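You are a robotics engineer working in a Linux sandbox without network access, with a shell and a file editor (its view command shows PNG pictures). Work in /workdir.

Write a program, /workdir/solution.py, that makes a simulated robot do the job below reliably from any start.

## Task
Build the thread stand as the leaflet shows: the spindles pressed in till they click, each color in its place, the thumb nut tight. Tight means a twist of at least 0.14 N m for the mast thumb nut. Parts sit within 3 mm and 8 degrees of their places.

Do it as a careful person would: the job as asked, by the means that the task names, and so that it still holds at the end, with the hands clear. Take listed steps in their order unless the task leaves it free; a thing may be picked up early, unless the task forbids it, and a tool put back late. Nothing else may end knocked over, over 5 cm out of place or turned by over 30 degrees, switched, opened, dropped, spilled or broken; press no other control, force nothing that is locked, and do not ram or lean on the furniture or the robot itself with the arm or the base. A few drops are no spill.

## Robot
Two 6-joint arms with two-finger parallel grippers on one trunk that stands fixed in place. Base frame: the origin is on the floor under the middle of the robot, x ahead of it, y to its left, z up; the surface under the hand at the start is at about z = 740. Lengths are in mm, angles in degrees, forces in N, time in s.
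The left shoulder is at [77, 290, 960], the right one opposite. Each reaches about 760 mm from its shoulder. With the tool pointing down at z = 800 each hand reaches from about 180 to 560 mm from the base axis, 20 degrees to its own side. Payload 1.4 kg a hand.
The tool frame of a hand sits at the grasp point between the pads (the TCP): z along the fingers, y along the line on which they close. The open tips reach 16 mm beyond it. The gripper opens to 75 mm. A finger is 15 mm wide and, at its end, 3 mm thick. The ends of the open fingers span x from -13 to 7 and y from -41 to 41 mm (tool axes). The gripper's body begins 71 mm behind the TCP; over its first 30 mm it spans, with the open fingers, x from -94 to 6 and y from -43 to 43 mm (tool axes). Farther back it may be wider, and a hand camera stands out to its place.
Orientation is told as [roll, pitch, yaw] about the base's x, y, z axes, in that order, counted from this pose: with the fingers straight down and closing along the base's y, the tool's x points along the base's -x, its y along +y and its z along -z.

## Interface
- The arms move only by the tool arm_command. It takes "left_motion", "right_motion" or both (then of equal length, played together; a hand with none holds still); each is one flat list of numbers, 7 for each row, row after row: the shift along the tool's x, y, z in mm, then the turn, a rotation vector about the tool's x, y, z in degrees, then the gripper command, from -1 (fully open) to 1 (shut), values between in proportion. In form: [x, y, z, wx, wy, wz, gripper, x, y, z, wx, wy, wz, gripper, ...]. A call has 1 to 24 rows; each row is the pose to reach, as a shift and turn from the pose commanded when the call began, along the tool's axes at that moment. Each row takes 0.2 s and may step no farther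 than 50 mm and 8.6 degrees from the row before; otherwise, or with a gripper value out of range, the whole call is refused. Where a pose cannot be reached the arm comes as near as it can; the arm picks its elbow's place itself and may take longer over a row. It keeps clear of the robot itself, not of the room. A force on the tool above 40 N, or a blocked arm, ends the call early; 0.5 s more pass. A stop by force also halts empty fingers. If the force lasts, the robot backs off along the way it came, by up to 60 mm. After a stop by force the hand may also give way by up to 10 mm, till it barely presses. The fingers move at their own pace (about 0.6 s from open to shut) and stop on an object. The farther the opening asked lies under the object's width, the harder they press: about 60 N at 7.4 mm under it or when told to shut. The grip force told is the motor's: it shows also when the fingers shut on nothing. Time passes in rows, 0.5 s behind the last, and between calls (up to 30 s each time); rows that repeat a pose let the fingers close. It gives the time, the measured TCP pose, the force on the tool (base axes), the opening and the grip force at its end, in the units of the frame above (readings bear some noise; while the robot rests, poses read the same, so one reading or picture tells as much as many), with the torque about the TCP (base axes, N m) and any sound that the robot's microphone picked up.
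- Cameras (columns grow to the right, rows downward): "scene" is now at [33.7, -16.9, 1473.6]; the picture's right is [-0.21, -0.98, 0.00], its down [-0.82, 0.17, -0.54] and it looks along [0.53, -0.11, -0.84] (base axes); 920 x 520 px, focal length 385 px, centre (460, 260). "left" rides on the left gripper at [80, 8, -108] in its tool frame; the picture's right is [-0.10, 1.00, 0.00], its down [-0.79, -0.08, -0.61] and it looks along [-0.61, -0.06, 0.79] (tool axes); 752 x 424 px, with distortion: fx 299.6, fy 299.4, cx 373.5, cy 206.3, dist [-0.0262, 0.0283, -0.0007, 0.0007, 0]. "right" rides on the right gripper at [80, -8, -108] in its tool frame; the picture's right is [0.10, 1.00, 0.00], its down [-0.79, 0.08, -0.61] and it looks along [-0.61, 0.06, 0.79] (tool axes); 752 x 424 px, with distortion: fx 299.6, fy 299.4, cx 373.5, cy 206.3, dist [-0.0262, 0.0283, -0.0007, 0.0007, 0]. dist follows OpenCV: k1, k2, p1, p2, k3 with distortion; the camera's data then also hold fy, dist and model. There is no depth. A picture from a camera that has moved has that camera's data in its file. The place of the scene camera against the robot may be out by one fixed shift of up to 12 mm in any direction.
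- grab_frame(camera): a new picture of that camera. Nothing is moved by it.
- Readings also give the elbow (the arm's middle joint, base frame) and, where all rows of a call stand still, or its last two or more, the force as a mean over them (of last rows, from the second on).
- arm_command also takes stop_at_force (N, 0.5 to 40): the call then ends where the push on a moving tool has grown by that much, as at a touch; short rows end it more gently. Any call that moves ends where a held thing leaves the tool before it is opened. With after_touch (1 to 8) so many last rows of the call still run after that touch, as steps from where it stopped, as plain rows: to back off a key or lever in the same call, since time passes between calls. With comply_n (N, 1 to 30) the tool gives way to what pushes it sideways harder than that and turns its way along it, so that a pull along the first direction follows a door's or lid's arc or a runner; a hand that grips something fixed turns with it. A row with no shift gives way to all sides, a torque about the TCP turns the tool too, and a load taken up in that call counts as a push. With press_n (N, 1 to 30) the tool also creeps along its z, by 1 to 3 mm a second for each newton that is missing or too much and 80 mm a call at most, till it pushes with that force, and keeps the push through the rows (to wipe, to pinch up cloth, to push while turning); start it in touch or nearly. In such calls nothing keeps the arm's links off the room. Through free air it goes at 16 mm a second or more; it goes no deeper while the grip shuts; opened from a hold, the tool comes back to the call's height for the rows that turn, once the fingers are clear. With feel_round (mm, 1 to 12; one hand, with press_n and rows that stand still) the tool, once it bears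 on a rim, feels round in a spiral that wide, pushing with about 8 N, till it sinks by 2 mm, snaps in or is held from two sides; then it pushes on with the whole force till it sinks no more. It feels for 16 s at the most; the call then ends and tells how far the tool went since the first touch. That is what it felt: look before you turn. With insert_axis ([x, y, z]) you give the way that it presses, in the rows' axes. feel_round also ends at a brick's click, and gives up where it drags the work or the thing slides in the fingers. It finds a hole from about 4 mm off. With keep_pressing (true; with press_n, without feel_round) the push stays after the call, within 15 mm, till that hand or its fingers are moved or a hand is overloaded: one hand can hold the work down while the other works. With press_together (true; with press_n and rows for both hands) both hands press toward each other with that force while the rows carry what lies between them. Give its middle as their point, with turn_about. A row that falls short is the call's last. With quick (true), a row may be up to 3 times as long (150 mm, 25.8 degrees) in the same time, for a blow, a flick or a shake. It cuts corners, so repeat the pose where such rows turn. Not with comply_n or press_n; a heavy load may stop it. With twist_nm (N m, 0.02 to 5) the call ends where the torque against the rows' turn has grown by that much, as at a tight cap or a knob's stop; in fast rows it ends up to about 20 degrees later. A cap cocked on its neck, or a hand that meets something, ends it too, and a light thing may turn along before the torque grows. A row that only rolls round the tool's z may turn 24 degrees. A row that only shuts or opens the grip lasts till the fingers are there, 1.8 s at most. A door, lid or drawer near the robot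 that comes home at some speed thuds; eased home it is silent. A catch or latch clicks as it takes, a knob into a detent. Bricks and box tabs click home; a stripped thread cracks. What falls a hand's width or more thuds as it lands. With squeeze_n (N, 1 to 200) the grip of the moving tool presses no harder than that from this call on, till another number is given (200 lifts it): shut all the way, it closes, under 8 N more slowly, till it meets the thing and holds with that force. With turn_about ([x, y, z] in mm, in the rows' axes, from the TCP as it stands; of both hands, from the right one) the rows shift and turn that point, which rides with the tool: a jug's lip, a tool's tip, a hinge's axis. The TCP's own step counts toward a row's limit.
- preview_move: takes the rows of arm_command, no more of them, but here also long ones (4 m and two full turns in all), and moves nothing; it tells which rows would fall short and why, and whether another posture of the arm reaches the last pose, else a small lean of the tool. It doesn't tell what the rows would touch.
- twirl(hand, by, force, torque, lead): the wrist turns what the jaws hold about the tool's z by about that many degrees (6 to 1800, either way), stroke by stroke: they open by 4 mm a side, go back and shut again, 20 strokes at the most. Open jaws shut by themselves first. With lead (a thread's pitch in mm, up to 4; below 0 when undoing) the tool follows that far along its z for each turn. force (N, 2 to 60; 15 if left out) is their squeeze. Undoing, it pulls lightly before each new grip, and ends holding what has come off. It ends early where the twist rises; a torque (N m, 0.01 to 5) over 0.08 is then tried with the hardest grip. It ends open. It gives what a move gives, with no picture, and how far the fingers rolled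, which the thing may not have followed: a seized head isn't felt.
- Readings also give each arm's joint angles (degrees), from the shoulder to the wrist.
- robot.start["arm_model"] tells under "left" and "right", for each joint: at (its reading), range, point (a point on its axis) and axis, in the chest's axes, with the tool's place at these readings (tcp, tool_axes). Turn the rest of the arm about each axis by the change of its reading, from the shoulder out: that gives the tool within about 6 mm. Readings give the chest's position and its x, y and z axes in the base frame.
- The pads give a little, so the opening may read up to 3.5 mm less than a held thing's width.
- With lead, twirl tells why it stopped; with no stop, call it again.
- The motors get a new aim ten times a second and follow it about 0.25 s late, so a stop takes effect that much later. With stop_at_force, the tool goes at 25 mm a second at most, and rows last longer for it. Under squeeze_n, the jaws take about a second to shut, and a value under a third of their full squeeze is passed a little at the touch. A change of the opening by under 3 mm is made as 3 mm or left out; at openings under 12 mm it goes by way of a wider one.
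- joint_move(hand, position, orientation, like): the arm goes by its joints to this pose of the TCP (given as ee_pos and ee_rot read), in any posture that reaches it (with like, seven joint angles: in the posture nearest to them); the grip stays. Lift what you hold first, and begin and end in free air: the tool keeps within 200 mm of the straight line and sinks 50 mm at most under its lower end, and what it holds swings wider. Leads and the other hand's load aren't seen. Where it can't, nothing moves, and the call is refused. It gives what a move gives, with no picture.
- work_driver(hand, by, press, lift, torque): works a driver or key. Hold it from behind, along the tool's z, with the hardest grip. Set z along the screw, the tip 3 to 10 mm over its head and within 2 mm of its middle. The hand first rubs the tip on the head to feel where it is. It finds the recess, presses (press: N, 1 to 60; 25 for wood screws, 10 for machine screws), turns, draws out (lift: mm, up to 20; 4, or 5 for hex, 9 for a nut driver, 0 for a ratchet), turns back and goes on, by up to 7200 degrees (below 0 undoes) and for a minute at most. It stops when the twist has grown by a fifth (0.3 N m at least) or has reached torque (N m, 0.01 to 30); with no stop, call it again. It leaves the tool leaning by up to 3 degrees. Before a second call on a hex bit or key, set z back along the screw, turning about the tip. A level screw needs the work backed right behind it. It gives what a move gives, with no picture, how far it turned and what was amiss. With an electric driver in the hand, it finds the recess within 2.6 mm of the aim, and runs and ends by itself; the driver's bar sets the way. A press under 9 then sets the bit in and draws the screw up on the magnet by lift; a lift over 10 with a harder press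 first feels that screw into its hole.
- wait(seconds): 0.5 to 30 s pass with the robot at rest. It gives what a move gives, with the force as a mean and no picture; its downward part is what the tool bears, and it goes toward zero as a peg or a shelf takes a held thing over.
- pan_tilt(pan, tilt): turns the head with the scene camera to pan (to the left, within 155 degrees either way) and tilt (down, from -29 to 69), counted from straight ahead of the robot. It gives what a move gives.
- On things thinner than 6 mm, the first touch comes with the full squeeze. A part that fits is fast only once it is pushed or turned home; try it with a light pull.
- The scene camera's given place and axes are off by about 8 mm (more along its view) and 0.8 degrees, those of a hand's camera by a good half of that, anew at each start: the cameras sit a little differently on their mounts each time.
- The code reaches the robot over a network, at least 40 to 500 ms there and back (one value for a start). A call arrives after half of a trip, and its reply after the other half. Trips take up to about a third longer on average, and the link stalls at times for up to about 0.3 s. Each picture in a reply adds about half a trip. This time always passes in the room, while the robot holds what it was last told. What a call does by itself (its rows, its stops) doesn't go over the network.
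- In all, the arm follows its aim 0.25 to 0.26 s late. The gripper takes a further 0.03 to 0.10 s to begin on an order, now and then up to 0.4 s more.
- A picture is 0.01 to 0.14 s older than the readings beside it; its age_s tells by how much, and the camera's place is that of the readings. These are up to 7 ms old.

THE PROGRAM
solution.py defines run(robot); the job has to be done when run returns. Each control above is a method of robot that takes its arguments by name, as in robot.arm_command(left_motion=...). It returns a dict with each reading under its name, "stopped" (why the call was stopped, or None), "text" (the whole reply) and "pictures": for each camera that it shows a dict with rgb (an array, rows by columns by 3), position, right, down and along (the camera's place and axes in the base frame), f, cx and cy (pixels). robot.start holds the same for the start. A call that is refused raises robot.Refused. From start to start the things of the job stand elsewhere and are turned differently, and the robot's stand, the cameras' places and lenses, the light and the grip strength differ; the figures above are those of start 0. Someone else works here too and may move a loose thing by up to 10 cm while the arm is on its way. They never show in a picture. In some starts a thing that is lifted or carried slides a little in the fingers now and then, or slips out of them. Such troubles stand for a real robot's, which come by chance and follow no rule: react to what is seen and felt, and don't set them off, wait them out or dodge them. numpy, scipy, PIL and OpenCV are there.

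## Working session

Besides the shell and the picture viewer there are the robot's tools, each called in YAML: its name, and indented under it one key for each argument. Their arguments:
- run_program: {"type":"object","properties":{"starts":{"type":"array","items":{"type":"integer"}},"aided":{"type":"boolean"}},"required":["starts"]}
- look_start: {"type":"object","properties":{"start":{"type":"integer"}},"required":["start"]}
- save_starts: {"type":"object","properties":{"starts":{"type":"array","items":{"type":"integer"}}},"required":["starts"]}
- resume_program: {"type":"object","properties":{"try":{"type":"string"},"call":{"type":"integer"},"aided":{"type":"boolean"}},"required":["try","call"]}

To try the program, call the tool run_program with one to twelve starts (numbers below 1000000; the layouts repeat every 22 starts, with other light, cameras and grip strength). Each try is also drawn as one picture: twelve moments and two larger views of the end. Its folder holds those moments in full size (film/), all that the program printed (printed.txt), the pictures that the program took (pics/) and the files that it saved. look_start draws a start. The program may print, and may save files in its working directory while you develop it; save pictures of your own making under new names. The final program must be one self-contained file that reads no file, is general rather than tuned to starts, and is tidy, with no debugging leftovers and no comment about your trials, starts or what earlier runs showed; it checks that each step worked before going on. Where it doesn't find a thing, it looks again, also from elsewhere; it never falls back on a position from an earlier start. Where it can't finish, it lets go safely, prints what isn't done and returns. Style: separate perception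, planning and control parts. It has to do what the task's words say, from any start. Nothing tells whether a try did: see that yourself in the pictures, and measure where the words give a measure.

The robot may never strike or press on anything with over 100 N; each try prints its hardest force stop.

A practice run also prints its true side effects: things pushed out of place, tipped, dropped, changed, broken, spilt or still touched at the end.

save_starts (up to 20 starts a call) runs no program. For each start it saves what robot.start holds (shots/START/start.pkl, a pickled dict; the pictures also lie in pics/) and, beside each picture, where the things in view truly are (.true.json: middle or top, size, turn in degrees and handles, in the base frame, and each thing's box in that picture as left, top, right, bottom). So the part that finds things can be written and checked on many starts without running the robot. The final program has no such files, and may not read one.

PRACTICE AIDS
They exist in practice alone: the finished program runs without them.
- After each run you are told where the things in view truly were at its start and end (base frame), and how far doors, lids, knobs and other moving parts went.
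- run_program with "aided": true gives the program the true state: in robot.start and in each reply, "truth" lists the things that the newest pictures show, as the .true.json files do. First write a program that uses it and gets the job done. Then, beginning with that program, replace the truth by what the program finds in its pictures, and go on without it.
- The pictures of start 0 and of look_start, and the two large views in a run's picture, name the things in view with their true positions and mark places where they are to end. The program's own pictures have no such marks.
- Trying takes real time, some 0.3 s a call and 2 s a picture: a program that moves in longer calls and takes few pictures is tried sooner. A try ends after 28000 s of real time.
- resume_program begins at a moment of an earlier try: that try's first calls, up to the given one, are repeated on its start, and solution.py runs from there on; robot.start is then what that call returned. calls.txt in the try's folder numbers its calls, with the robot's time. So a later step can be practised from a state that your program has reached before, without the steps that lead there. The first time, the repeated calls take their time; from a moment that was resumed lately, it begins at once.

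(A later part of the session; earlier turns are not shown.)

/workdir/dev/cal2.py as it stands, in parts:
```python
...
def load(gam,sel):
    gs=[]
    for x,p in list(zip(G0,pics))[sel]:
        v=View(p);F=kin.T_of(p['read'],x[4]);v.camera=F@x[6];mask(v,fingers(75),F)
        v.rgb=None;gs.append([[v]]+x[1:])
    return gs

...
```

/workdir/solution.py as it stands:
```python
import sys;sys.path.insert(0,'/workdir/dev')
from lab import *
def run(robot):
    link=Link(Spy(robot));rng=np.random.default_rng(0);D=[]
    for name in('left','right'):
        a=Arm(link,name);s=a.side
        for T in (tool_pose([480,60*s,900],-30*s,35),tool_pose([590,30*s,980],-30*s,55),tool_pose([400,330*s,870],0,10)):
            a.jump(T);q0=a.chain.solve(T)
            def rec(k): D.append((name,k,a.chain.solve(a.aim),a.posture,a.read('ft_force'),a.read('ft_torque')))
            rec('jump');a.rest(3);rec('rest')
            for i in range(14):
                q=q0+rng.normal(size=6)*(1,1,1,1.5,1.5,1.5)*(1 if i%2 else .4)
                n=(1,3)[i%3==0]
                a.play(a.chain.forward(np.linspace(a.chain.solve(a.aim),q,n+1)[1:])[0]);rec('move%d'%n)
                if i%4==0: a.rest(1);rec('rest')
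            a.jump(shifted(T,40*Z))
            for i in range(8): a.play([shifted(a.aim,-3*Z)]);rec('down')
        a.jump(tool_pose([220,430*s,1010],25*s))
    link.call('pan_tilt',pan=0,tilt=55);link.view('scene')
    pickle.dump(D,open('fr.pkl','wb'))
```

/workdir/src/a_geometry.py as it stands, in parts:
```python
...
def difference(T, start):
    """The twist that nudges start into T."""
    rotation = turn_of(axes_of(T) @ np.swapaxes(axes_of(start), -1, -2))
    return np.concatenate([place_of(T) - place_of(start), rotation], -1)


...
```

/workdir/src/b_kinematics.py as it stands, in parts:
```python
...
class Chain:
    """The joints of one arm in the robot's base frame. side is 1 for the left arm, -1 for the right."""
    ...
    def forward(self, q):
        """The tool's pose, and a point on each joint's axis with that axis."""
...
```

```bash
cd /workdir && python3 - <<'E'
import pickle,numpy as np
np.set_printoptions(precision=2,suppress=True,linewidth=200)
D=pickle.load(open('runs/013_start1/fr.pkl','rb'))
prev=None
for i,(n,k,qa,q,F,M) in enumerate(D[:56]):
    print(n[0],k.ljust(5),'daim',qa-prev[0] if prev and k!='jump' else qa,'lag',qa-q, 'F',F)
    prev=(qa,q)
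E
```

```text
l jump  daim [29.71 27.15 93.4  24.46 89.83 -0.24] lag [-0.44  0.32 -0.2   0.18 -0.28 -0.12] F [-2.4  0.8 -0.8]
l rest  daim [0. 0. 0. 0. 0. 0.] lag [-0.41  0.36 -0.21  0.15 -0.11 -0.01] F [-1.2 -0.7  0.1]
l move3 daim [ 0.05 -0.05  0.26  0.06 -0.32  0.22] lag [-0.11  0.05  0.25 -0.03 -0.16  0.16] F [-1.2  0.4  0.2]
l rest  daim [0. 0. 0. 0. 0. 0.] lag [-0.11  0.05  0.25 -0.03 -0.16  0.16] F [-1.8  0.5  0.6]
l move1 daim [ 1.25  1.   -0.96 -1.96 -0.61 -0.15] lag [ 0.28 -0.06  0.24 -0.54 -0.16 -0.12] F [-1.6  1.2 -0.4]
l move1 daim [-2.23 -1.03  0.21  1.46  0.61 -0.25] lag [ 0.16 -0.28 -0.07  0.32  0.41  0.12] F [ 1.4 -0.9  0.1]
l move3 daim [ 1.34  1.13  0.37  2.49 -0.67  0.72] lag [ 0.32  0.48 -0.18  0.26  0.24  0.29] F [-0.8  0.1 -0.2]
l move1 daim [-0.05 -1.   -0.17 -2.6   0.72 -0.4 ] lag [-0.01 -0.48  0.25 -0.39  0.04  0.15] F [ 1.8 -0.1  0.8]
l rest  daim [0. 0. 0. 0. 0. 0.] lag [ 0.   -0.49  0.22 -0.34 -0.01  0.08] F [ 1.4 -1.3 -0.8]
l move1 daim [-1.37 -0.25  0.14  1.36  0.6   0.4 ] lag [-0.14 -0.32  0.33 -0.26  0.22  0.09] F [ 2.8 -1.5  0.4]
l move3 daim [ 0.75  0.16  0.47  0.08 -1.08  0.38] lag [ 0.36 -0.1   0.33 -0.26 -0.05  0.18] F [-2.   2.3 -0.4]
l move1 daim [ 1.61  0.83 -0.05 -1.37  2.94  2.03] lag [ 0.24  0.26  0.11 -0.12  0.46  0.3 ] F [0.  0.4 0.6]
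l move1 daim [-0.63 -0.26 -0.12 -0.25 -2.19 -2.55] lag [-0.06  0.12 -0.05 -0.03 -0.33 -0.08] F [ 2.7 -1.3 -0.5]
l rest  daim [0. 0. 0. 0. 0. 0.] lag [-0.19  0.11 -0.1   0.04 -0.4  -0.03] F [ 0.  -0.5  1.1]
l move3 daim [-2.01 -0.13  0.29  1.77 -1.77 -1.39] lag [-0.06  0.03  0.06  0.36 -0.37 -0.21] F [ 1.3 -1.6 -0.7]
l move1 daim [ 1.11 -0.86  0.27 -1.34  1.97  0.84] lag [ 0.28 -0.6   0.25 -0.12  0.25  0.22] F [ 1.2 -0.2  0.1]
l move1 daim [ 1.76  1.79 -0.06 -3.01 -0.12  1.18] lag [0.29 0.02 0.23 0.   0.21 0.38] F [1.3 0.1 0.5]
l move3 daim [-1.18 -1.57  0.1   2.51 -0.47 -0.46] lag [-0.16 -0.64  0.1   0.13 -0.18  0.02] F [-2.1  0.9 -0.6]
l rest  daim [0. 0. 0. 0. 0. 0.] lag [-0.11 -0.58 -0.01  0.28 -0.21 -0.02] F [-0.9 -0.5 -0.1]
l move1 daim [-0.35  2.25 -0.54 -0.16 -0.17 -2.2 ] lag [-0.19  0.24  0.09  0.01 -0.01  0.07] F [0.3 0.  0.8]
l down  daim [-0.05 -3.85 -6.1   8.7   0.57  1.64] lag [-0.07 -0.02  0.22 -0.19  0.06 -0.06] F [ 0.6 -0.8  0. ]
l down  daim [ 0.    0.11  0.53 -0.64  0.    0.  ] lag [-0.01  0.03  0.1  -0.13  0.09 -0.01] F [-1.9  0.7 -1. ]
l down  daim [ 0.    0.12  0.52 -0.64  0.    0.  ] lag [-0.02  0.17  0.12 -0.19  0.09 -0.01] F [ 1.5 -0.5  0.5]
l down  daim [ 0.    0.12  0.51 -0.64  0.    0.  ] lag [-0.    0.19  0.34 -0.23  0.04 -0.09] F [ 1.4 -1.   0.5]
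l down  daim [ 0.    0.13  0.5  -0.63  0.    0.  ] lag [ 0.01  0.11  0.46 -0.36  0.11  0.01] F [-2.   1.   1.3]
l down  daim [ 0.    0.14  0.49 -0.63  0.    0.  ] lag [-0.12  0.32  0.24 -0.26  0.03 -0.1 ] F [ 1.4 -0.3  0.8]
l down  daim [ 0.    0.15  0.48 -0.63  0.    0.  ] lag [-0.11  0.37  0.02 -0.2   0.03 -0.09] F [ 0.7 -0.5  0.6]
l down  daim [ 0.    0.15  0.48 -0.63  0.    0.  ] lag [-0.08  0.28  0.09 -0.26  0.05 -0.07] F [-1.5  1.3 -0.3]
l jump  daim [26.31 35.19 73.53 16.33 86.98 -2.12] lag [-0.1   0.16  0.11 -0.27 -0.08 -0.05] F [-2.6  0.8 -1.6]
l rest  daim [0. 0. 0. 0. 0. 0.] lag [-0.1   0.08  0.26 -0.14 -0.08 -0.07] F [0.5 0.4 0.3]
l move3 daim [-0.51  0.25  0.23  0.78 -0.45  1.01] lag [-0.21  0.29  0.06  0.21 -0.18  0.12] F [-0.1 -0.2  0.3]
l rest  daim [0. 0. 0. 0. 0. 0.] lag [-0.21  0.22  0.22  0.02 -0.18  0.12] F [0.2 0.5 0. ]
l move1 daim [ 0.22  1.32 -0.67 -1.88  0.83  0.53] lag [-0.   -0.03  0.08 -0.38  0.06 -0.07] F [-1.8  1.2 -1.2]
l move1 daim [ 0.35 -1.81 -0.1   0.26 -0.07 -0.95] lag [ 0.32 -0.42 -0.49  0.42 -0.03 -0.05] F [-0.6 -0.9 -0.3]
l move3 daim [-0.23 -0.84  1.41 -1.08 -1.37  0.34] lag [ 0.05 -0.31 -0.01 -0.01 -0.41  0.24] F [ 3.  -1.5  1.1]
l move1 daim [-0.74  1.23 -1.11  1.99  1.02 -0.81] lag [ 0.08  0.46 -0.09  0.19  0.48  0.02] F [ 1.6 -0.9  0.5]
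l rest  daim [0. 0. 0. 0. 0. 0.] lag [ 0.07  0.47 -0.17  0.27  0.47  0.02] F [-0.1  0.2 -0.5]
l move1 daim [ 1.59 -0.91  1.65  1.02  1.31  1.63] lag [ 0.28 -0.33 -0.82  0.74  0.34  0.16] F [-3.3  1.4 -1.4]
l move3 daim [-0.38  1.1  -1.39 -1.95 -1.35 -2.21] lag [ 0.01  0.32 -0.16 -0.25 -0.3  -0.37] F [-1.5  1.3 -1.5]
l move1 daim [-1.74 -0.08 -0.6  -0.69 -1.48  0.86] lag [-0.08  0.09  0.2  -0.48 -0.24  0.23] F [-3.2  2.3 -0.6]
l move1 daim [1.57 0.27 0.56 2.17 2.41 0.29] lag [-0.09  0.27 -0.22  0.63 -0.16 -0.06] F [ 1.2  0.1 -0.8]
l rest  daim [0. 0. 0. 0. 0. 0.] lag [-0.1   0.32 -0.4   0.66 -0.09 -0.  ] F [-0.4  0.7  0.3]
l move3 daim [-2.51  0.7   0.35  0.01 -0.28 -0.12] lag [-0.1   0.42 -0.34  0.54  0.14  0.1 ] F [-0.7 -0.5 -0.7]
l move1 daim [ 2.49 -1.37 -1.1  -0.7  -1.04  0.07] lag [ 0.05 -0.55 -0.36  0.24 -0.24 -0.04] F [-0.7  0.6 -1.7]
l move1 daim [-0.42  0.23 -0.09 -0.7   0.46 -2.88] lag [-0.17 -0.39 -0.29  0.3  -0.08 -0.21] F [-1.1  0.4 -0.3]
l move3 daim [ 0.41 -0.13  0.38 -0.67  0.33  2.05] lag [ 0.06 -0.36 -0.13  0.23  0.29  0.14] F [-3.1  1.9 -0.6]
l rest  daim [0. 0. 0. 0. 0. 0.] lag [ 0.12 -0.31 -0.11  0.17  0.25  0.11] F [ 0.2  0.2 -0.3]
l move1 daim [-0.65 -0.19  2.29  1.36 -0.18 -2.05] lag [-0.2  -0.31 -0.3   0.55  0.33 -0.1 ] F [-1.9  0.6 -1.3]
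l down  daim [  0.53   0.1  -10.01   8.41  -0.13   2.23] lag [ 0.11 -0.28  0.27 -0.3   0.18  0.37] F [ 1.4  0.5 -0.3]
l down  daim [ 0.   -0.04  0.75 -0.71  0.    0.  ] lag [ 0.14 -0.37  0.86 -0.8   0.13  0.33] F [0.5 0.3 0.7]
l down  daim [ 0.   -0.03  0.73 -0.7   0.    0.  ] lag [ 0.08 -0.33  0.83 -0.69 -0.02  0.29] F [ 0.7 -1.2  0.7]
l down  daim [ 0.   -0.02  0.72 -0.7   0.    0.  ] lag [ 0.14 -0.29  0.25 -0.47  0.12  0.34] F [-1.   0.6  0.3]
l down  daim [ 0.   -0.01  0.7  -0.69  0.    0.  ] lag [ 0.1  -0.28  0.47 -0.59  0.09  0.31] F [ 0.8 -0.3  0.8]
l down  daim [ 0.   -0.    0.69 -0.68  0.    0.  ] lag [ 0.02 -0.21  0.13 -0.42  0.02  0.27] F [0.8 0.1 0.2]
l down  daim [ 0.    0.01  0.67 -0.68  0.    0.  ] lag [ 0.05 -0.19  0.6  -0.71  0.06  0.28] F [ 0.5 -0.2  0.6]
l down  daim [ 0.    0.02  0.66 -0.67  0.    0.  ] lag [ 0.08 -0.22  0.56 -0.54  0.08  0.29] F [ 1.  -1.1 -0.3]
```

```bash
cd /workdir && python3 - <<'E'
import pickle,numpy as np,sys
sys.path.insert(0,'src')
from b_kinematics import *
np.set_printoptions(precision=1,suppress=True,linewidth=200)
D=pickle.load(open('runs/013_start1/fr.pkl','rb'))
prev=None;R=[]
for i,(n,k,qa,q,F,M) in enumerate(D):
    c=Chain(1 if n=='left' else -1);A=c.forward(qa)[0];T=c.forward(q)[0]
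    if prev is not None:
        if k in('rest',): R.append(difference(T,prev[1]))
        if 28<=i<56 or i>=140: print(n[0],k.ljust(5),'daim',difference(A,prev[0])[:3],'moved',difference(T,prev[1])[:3],'lag',difference(A,T))
    prev=(A,T)
print(np.abs(R).mean(0),np.abs(R).max(0))
E
grep -n "feel_round\|settle" runs/009_start20/solution.py | head
```

```text
l jump  daim [110. -30.  64.] moved [110.  -29.9  63.3] lag [ 0.8  0.5 -1.6 -0.  -0.   0. ]
l rest  daim [0. 0. 0.] moved [ 0.8 -0.5  0.7] lag [-0.   1.  -2.3  0.1  0.2  0. ]
l move3 daim [-1.4  4.3 -6.5] moved [-1.4  3.5 -4.8] lag [-0.   1.8 -4.   0.1  0.6  0.1]
l rest  daim [0. 0. 0.] moved [ 0.   0.  -0.1] lag [-0.   1.8 -3.9  0.   0.5  0.1]
l move1 daim [ 7.4 -4.  -2.9] moved [ 6.5 -2.1 -7.6] lag [ 0.9 -0.1  0.8 -0.1 -0.3  0. ]
l move1 daim [-2.4 -2.4 18.3] moved [-0.1  0.6 12.4] lag [-1.3 -3.1  6.7 -0.2 -0.5 -0.4]
l move3 daim [-2.7 -0.8  1.4] moved [-3.  -2.2  4.8] lag [-1.  -1.6  3.3 -0.5 -0.1 -0.3]
l move1 daim [  3.6  10.7 -10.3] moved [ 2.5  8.6 -2.4] lag [ 0.2  0.5 -4.6  0.5  0.4  0.3]
l rest  daim [0. 0. 0.] moved [-0.1 -0.1 -0.3] lag [ 0.3  0.6 -4.3  0.5  0.4  0.3]
l move1 daim [-14.5  -8.4  -6.1] moved [-13.8  -5.7 -17.5] lag [-0.4 -2.1  7.1 -0.1 -0.4  0.1]
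l move3 daim [10.7 -3.5  5.1] moved [ 9.4 -4.3 13.5] lag [ 0.9 -1.3 -1.3  0.1 -0.1 -0.5]
l move1 daim [ 9.4 10.1  7.5] moved [9.6 9.2 7. ] lag [ 0.7 -0.3 -0.8 -0.4 -0.   0. ]
l move1 daim [-11.6  -5.  -13.6] moved [-10.2  -6.3 -11.5] lag [-0.7  0.9 -3.   0.3  0.6 -0.1]
l rest  daim [0. 0. 0.] moved [-0.6  0.  -0.8] lag [-0.1  0.9 -2.2  0.2  0.5  0. ]
l move3 daim [ 9.9 23.2 -9.5] moved [ 9.5 22.7 -8.4] lag [ 0.2  1.5 -3.3  0.3  0.6  0.3]
l move1 daim [ -7.6 -28.4  24. ] moved [ -7.1 -25.8  13.2] lag [-0.3 -1.1  7.5 -0.4 -0.6 -0.3]
l move1 daim [6.  5.9 0.5] moved [5.  3.2 2.9] lag [ 0.6  1.5  5.1 -0.  -0.4 -0. ]
l move3 daim [-1.7 -4.7  0.5] moved [-0.7 -3.4  1.8] lag [-0.3  0.3  3.8 -0.1 -0.2  0.3]
l rest  daim [0. 0. 0.] moved [0.2 0.7 0.4] lag [-0.5 -0.4  3.4 -0.1 -0.2  0.2]
l move1 daim [ -7.3  12.3 -19. ] moved [ -8.6   8.8 -19.3] lag [ 0.8  3.   3.7  0.2 -0.2  0.4]
l down  daim [ 2.1 -9.4 47.7] moved [ 3.4 -5.7 49.7] lag [-0.5 -0.7  1.7 -0.3 -0.2  0.3]
l down  daim [ 0.  0. -3.] moved [ 0.4  0.3 -1. ] lag [-0.9 -1.  -0.3 -0.3 -0.2  0.2]
l down  daim [ 0. -0. -3.] moved [ 0.1 -0.3 -2.6] lag [-1.  -0.7 -0.7 -0.3 -0.1  0.1]
l down  daim [-0.  0. -3.] moved [-0.8  0.7 -6.1] lag [-0.2 -1.4  2.4 -0.4 -0.3  0.2]
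l down  daim [ 0.  0. -3.] moved [ 0.1 -0.4 -1.7] lag [-0.3 -1.   1.1 -0.4 -0.3  0.2]
l down  daim [ 0. -0. -3.] moved [-0.8 -0.4 -4.3] lag [ 0.5 -0.6  2.4 -0.4 -0.3  0.2]
l down  daim [-0.  0. -3.] moved [ 0.6  0.  -0.2] lag [-0.1 -0.6 -0.4 -0.3 -0.2  0.2]
l down  daim [ 0.  0. -3.] moved [ 0.5 -0.  -3.1] lag [-0.6 -0.6 -0.3 -0.2 -0.1  0.2]
r jump  daim [-190. -300. -126.] moved [-191.5 -299.9 -124.6] lag [ 0.6  1.3  0.4  0.3 -0.3  0.3]
r rest  daim [0. 0. 0.] moved [ 0.  -0.1  0. ] lag [ 0.6  1.4  0.4  0.2 -0.4  0.2]
r move3 daim [-3.4 -7.1 -4.8] moved [-1.7 -3.9 -3.4] lag [-1.1 -1.8 -1.  -0.   0.2 -0.1]
r rest  daim [0. 0. 0.] moved [-0.   0.1 -0.1] lag [-1.1 -1.9 -0.9 -0.   0.2 -0.1]
r move1 daim [ 1.6 -9.1  1.6] moved [ 0.  -9.  -2.1] lag [ 0.5 -2.   2.8 -0.4 -0.3  0.3]
r move1 daim [-0.6 21.9  2.3] moved [-0.4 19.6  3.2] lag [0.4 0.3 1.9 0.1 0.  0.3]
r move3 daim [-8.2 -6.2  1.1] moved [-6.6 -6.2  1.6] lag [-1.3  0.3  1.4 -0.2  0.1 -0.3]
r move1 daim [10.9  2.1 -2.2] moved [ 8.7  0.5 -0.7] lag [ 0.9  1.9 -0.1  0.3  0.1  0.3]
r rest  daim [0. 0. 0.] moved [ 0.1 -0.1 -0.2] lag [0.8 2.  0.1 0.3 0.1 0.4]
r move1 daim [-5.1  1.2 -3.8] moved [-1.9  1.4 -2.8] lag [-2.4  1.8 -0.9  0.   0.3  0.3]
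r move3 daim [ 2.2 -3.3  3.3] moved [ 0.3 -1.4  2.1] lag [-0.4 -0.1  0.3 -0.  -0.1 -0.2]
r move1 daim [-8.1 -1.3 -8. ] moved [-7.4 -0.5 -6.5] lag [-1.1 -0.9 -1.1  0.2  0.4  0. ]
r move1 daim [18.8  1.4 15.4] moved [15.5 -0.6 11.5] lag [ 2.2  1.1  2.7 -0.4 -0.9  0. ]
r rest  daim [0. 0. 0.] moved [0.4 0.3 0.3] lag [ 1.8  0.8  2.4 -0.3 -0.8 -0.1]
r move3 daim [ -5.2  18.7 -10.5] moved [-3.9 19.  -7.1] lag [ 0.5  0.5 -0.9 -0.1  0.2  0.2]
r move1 daim [ -3.  -16.3   2.4] moved [ -2.1 -15.8  -0.7] lag [-0.4 -0.   2.1 -0.2  0.  -0. ]
r move1 daim [-7.6 -1.9 -0.3] moved [-7.1 -2.  -0.2] lag [-0.9  0.1  2.   0.2 -0.3 -0.3]
r move3 daim [10.2  0.9  3.2] moved [7.7 0.9 2.5] lag [ 1.6  0.1  2.7 -0.2 -0.5 -0.1]
r rest  daim [0. 0. 0.] moved [0. 0. 0.] lag [ 1.6  0.1  2.7 -0.2 -0.5 -0.1]
r move1 daim [-13.8  -1.2  -6.6] moved [-9.8 -0.5 -2.4] lag [-2.4 -0.6 -1.5  0.4  0.5 -0. ]
r down  daim [11.2  0.2 43.9] moved [ 9.5 -0.8 42.9] lag [-0.7  0.4 -0.5 -0.2  0.1 -0. ]
r down  daim [ 0. -0. -3.] moved [-0.9 -0.3 -2.4] lag [ 0.2  0.7 -1.1 -0.2  0.   0.1]
r down  daim [ 0.  0. -3.] moved [ 0.4  0.2 -2.4] lag [-0.2  0.5 -1.7 -0.2  0.2  0.1]
r down  daim [ 0.  0. -3.] moved [-0.7 -0.2 -2.7] lag [ 0.5  0.7 -2.  -0.2  0.2  0.1]
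r down  daim [-0.  0. -3.] moved [ 1.  -0.3 -2.3] lag [-0.5  1.  -2.7 -0.2  0.4  0.2]
r down  daim [ 0.  0. -3.] moved [ 0.1  0.3 -3.5] lag [-0.6  0.7 -2.2 -0.2  0.2  0.1]
r down  daim [-0. -0. -3.] moved [-0.   0.3 -3.1] lag [-0.6  0.4 -2.1 -0.2  0.3  0.1]
r down  daim [ 0.  0. -3.] moved [ 0.3  0.1 -3.5] lag [-0.9  0.3 -1.6 -0.2  0.2 -0.1]
[0.2 0.3 0.4 0.  0.1 0.1] [1.2 1.6 2.6 0.2 0.3 0.3]
10:        fly(L,shifted(G,70*Z));look(L,'over spindle');L.go_straight(G);L.settle(G);look(L,'at spindle');log('miss',difference(L.tool,G))
14:        L.shift(40*Z);fly(L,goal(80));L.go_straight(goal(22));look(L,'over hole');L.settle(goal(20));look(L,'over hole');log('truth',truth('spindle',base),place_of(L.tool@held))
16:        L.rest(6,press_n=25,feel_round=4,insert_axis=list(axes_of(L.tool).T@-Z));log('at',place_of(L.tool@held));look(L,'felt');log('truth',truth('spindle',base),truth('stand base',base))
```

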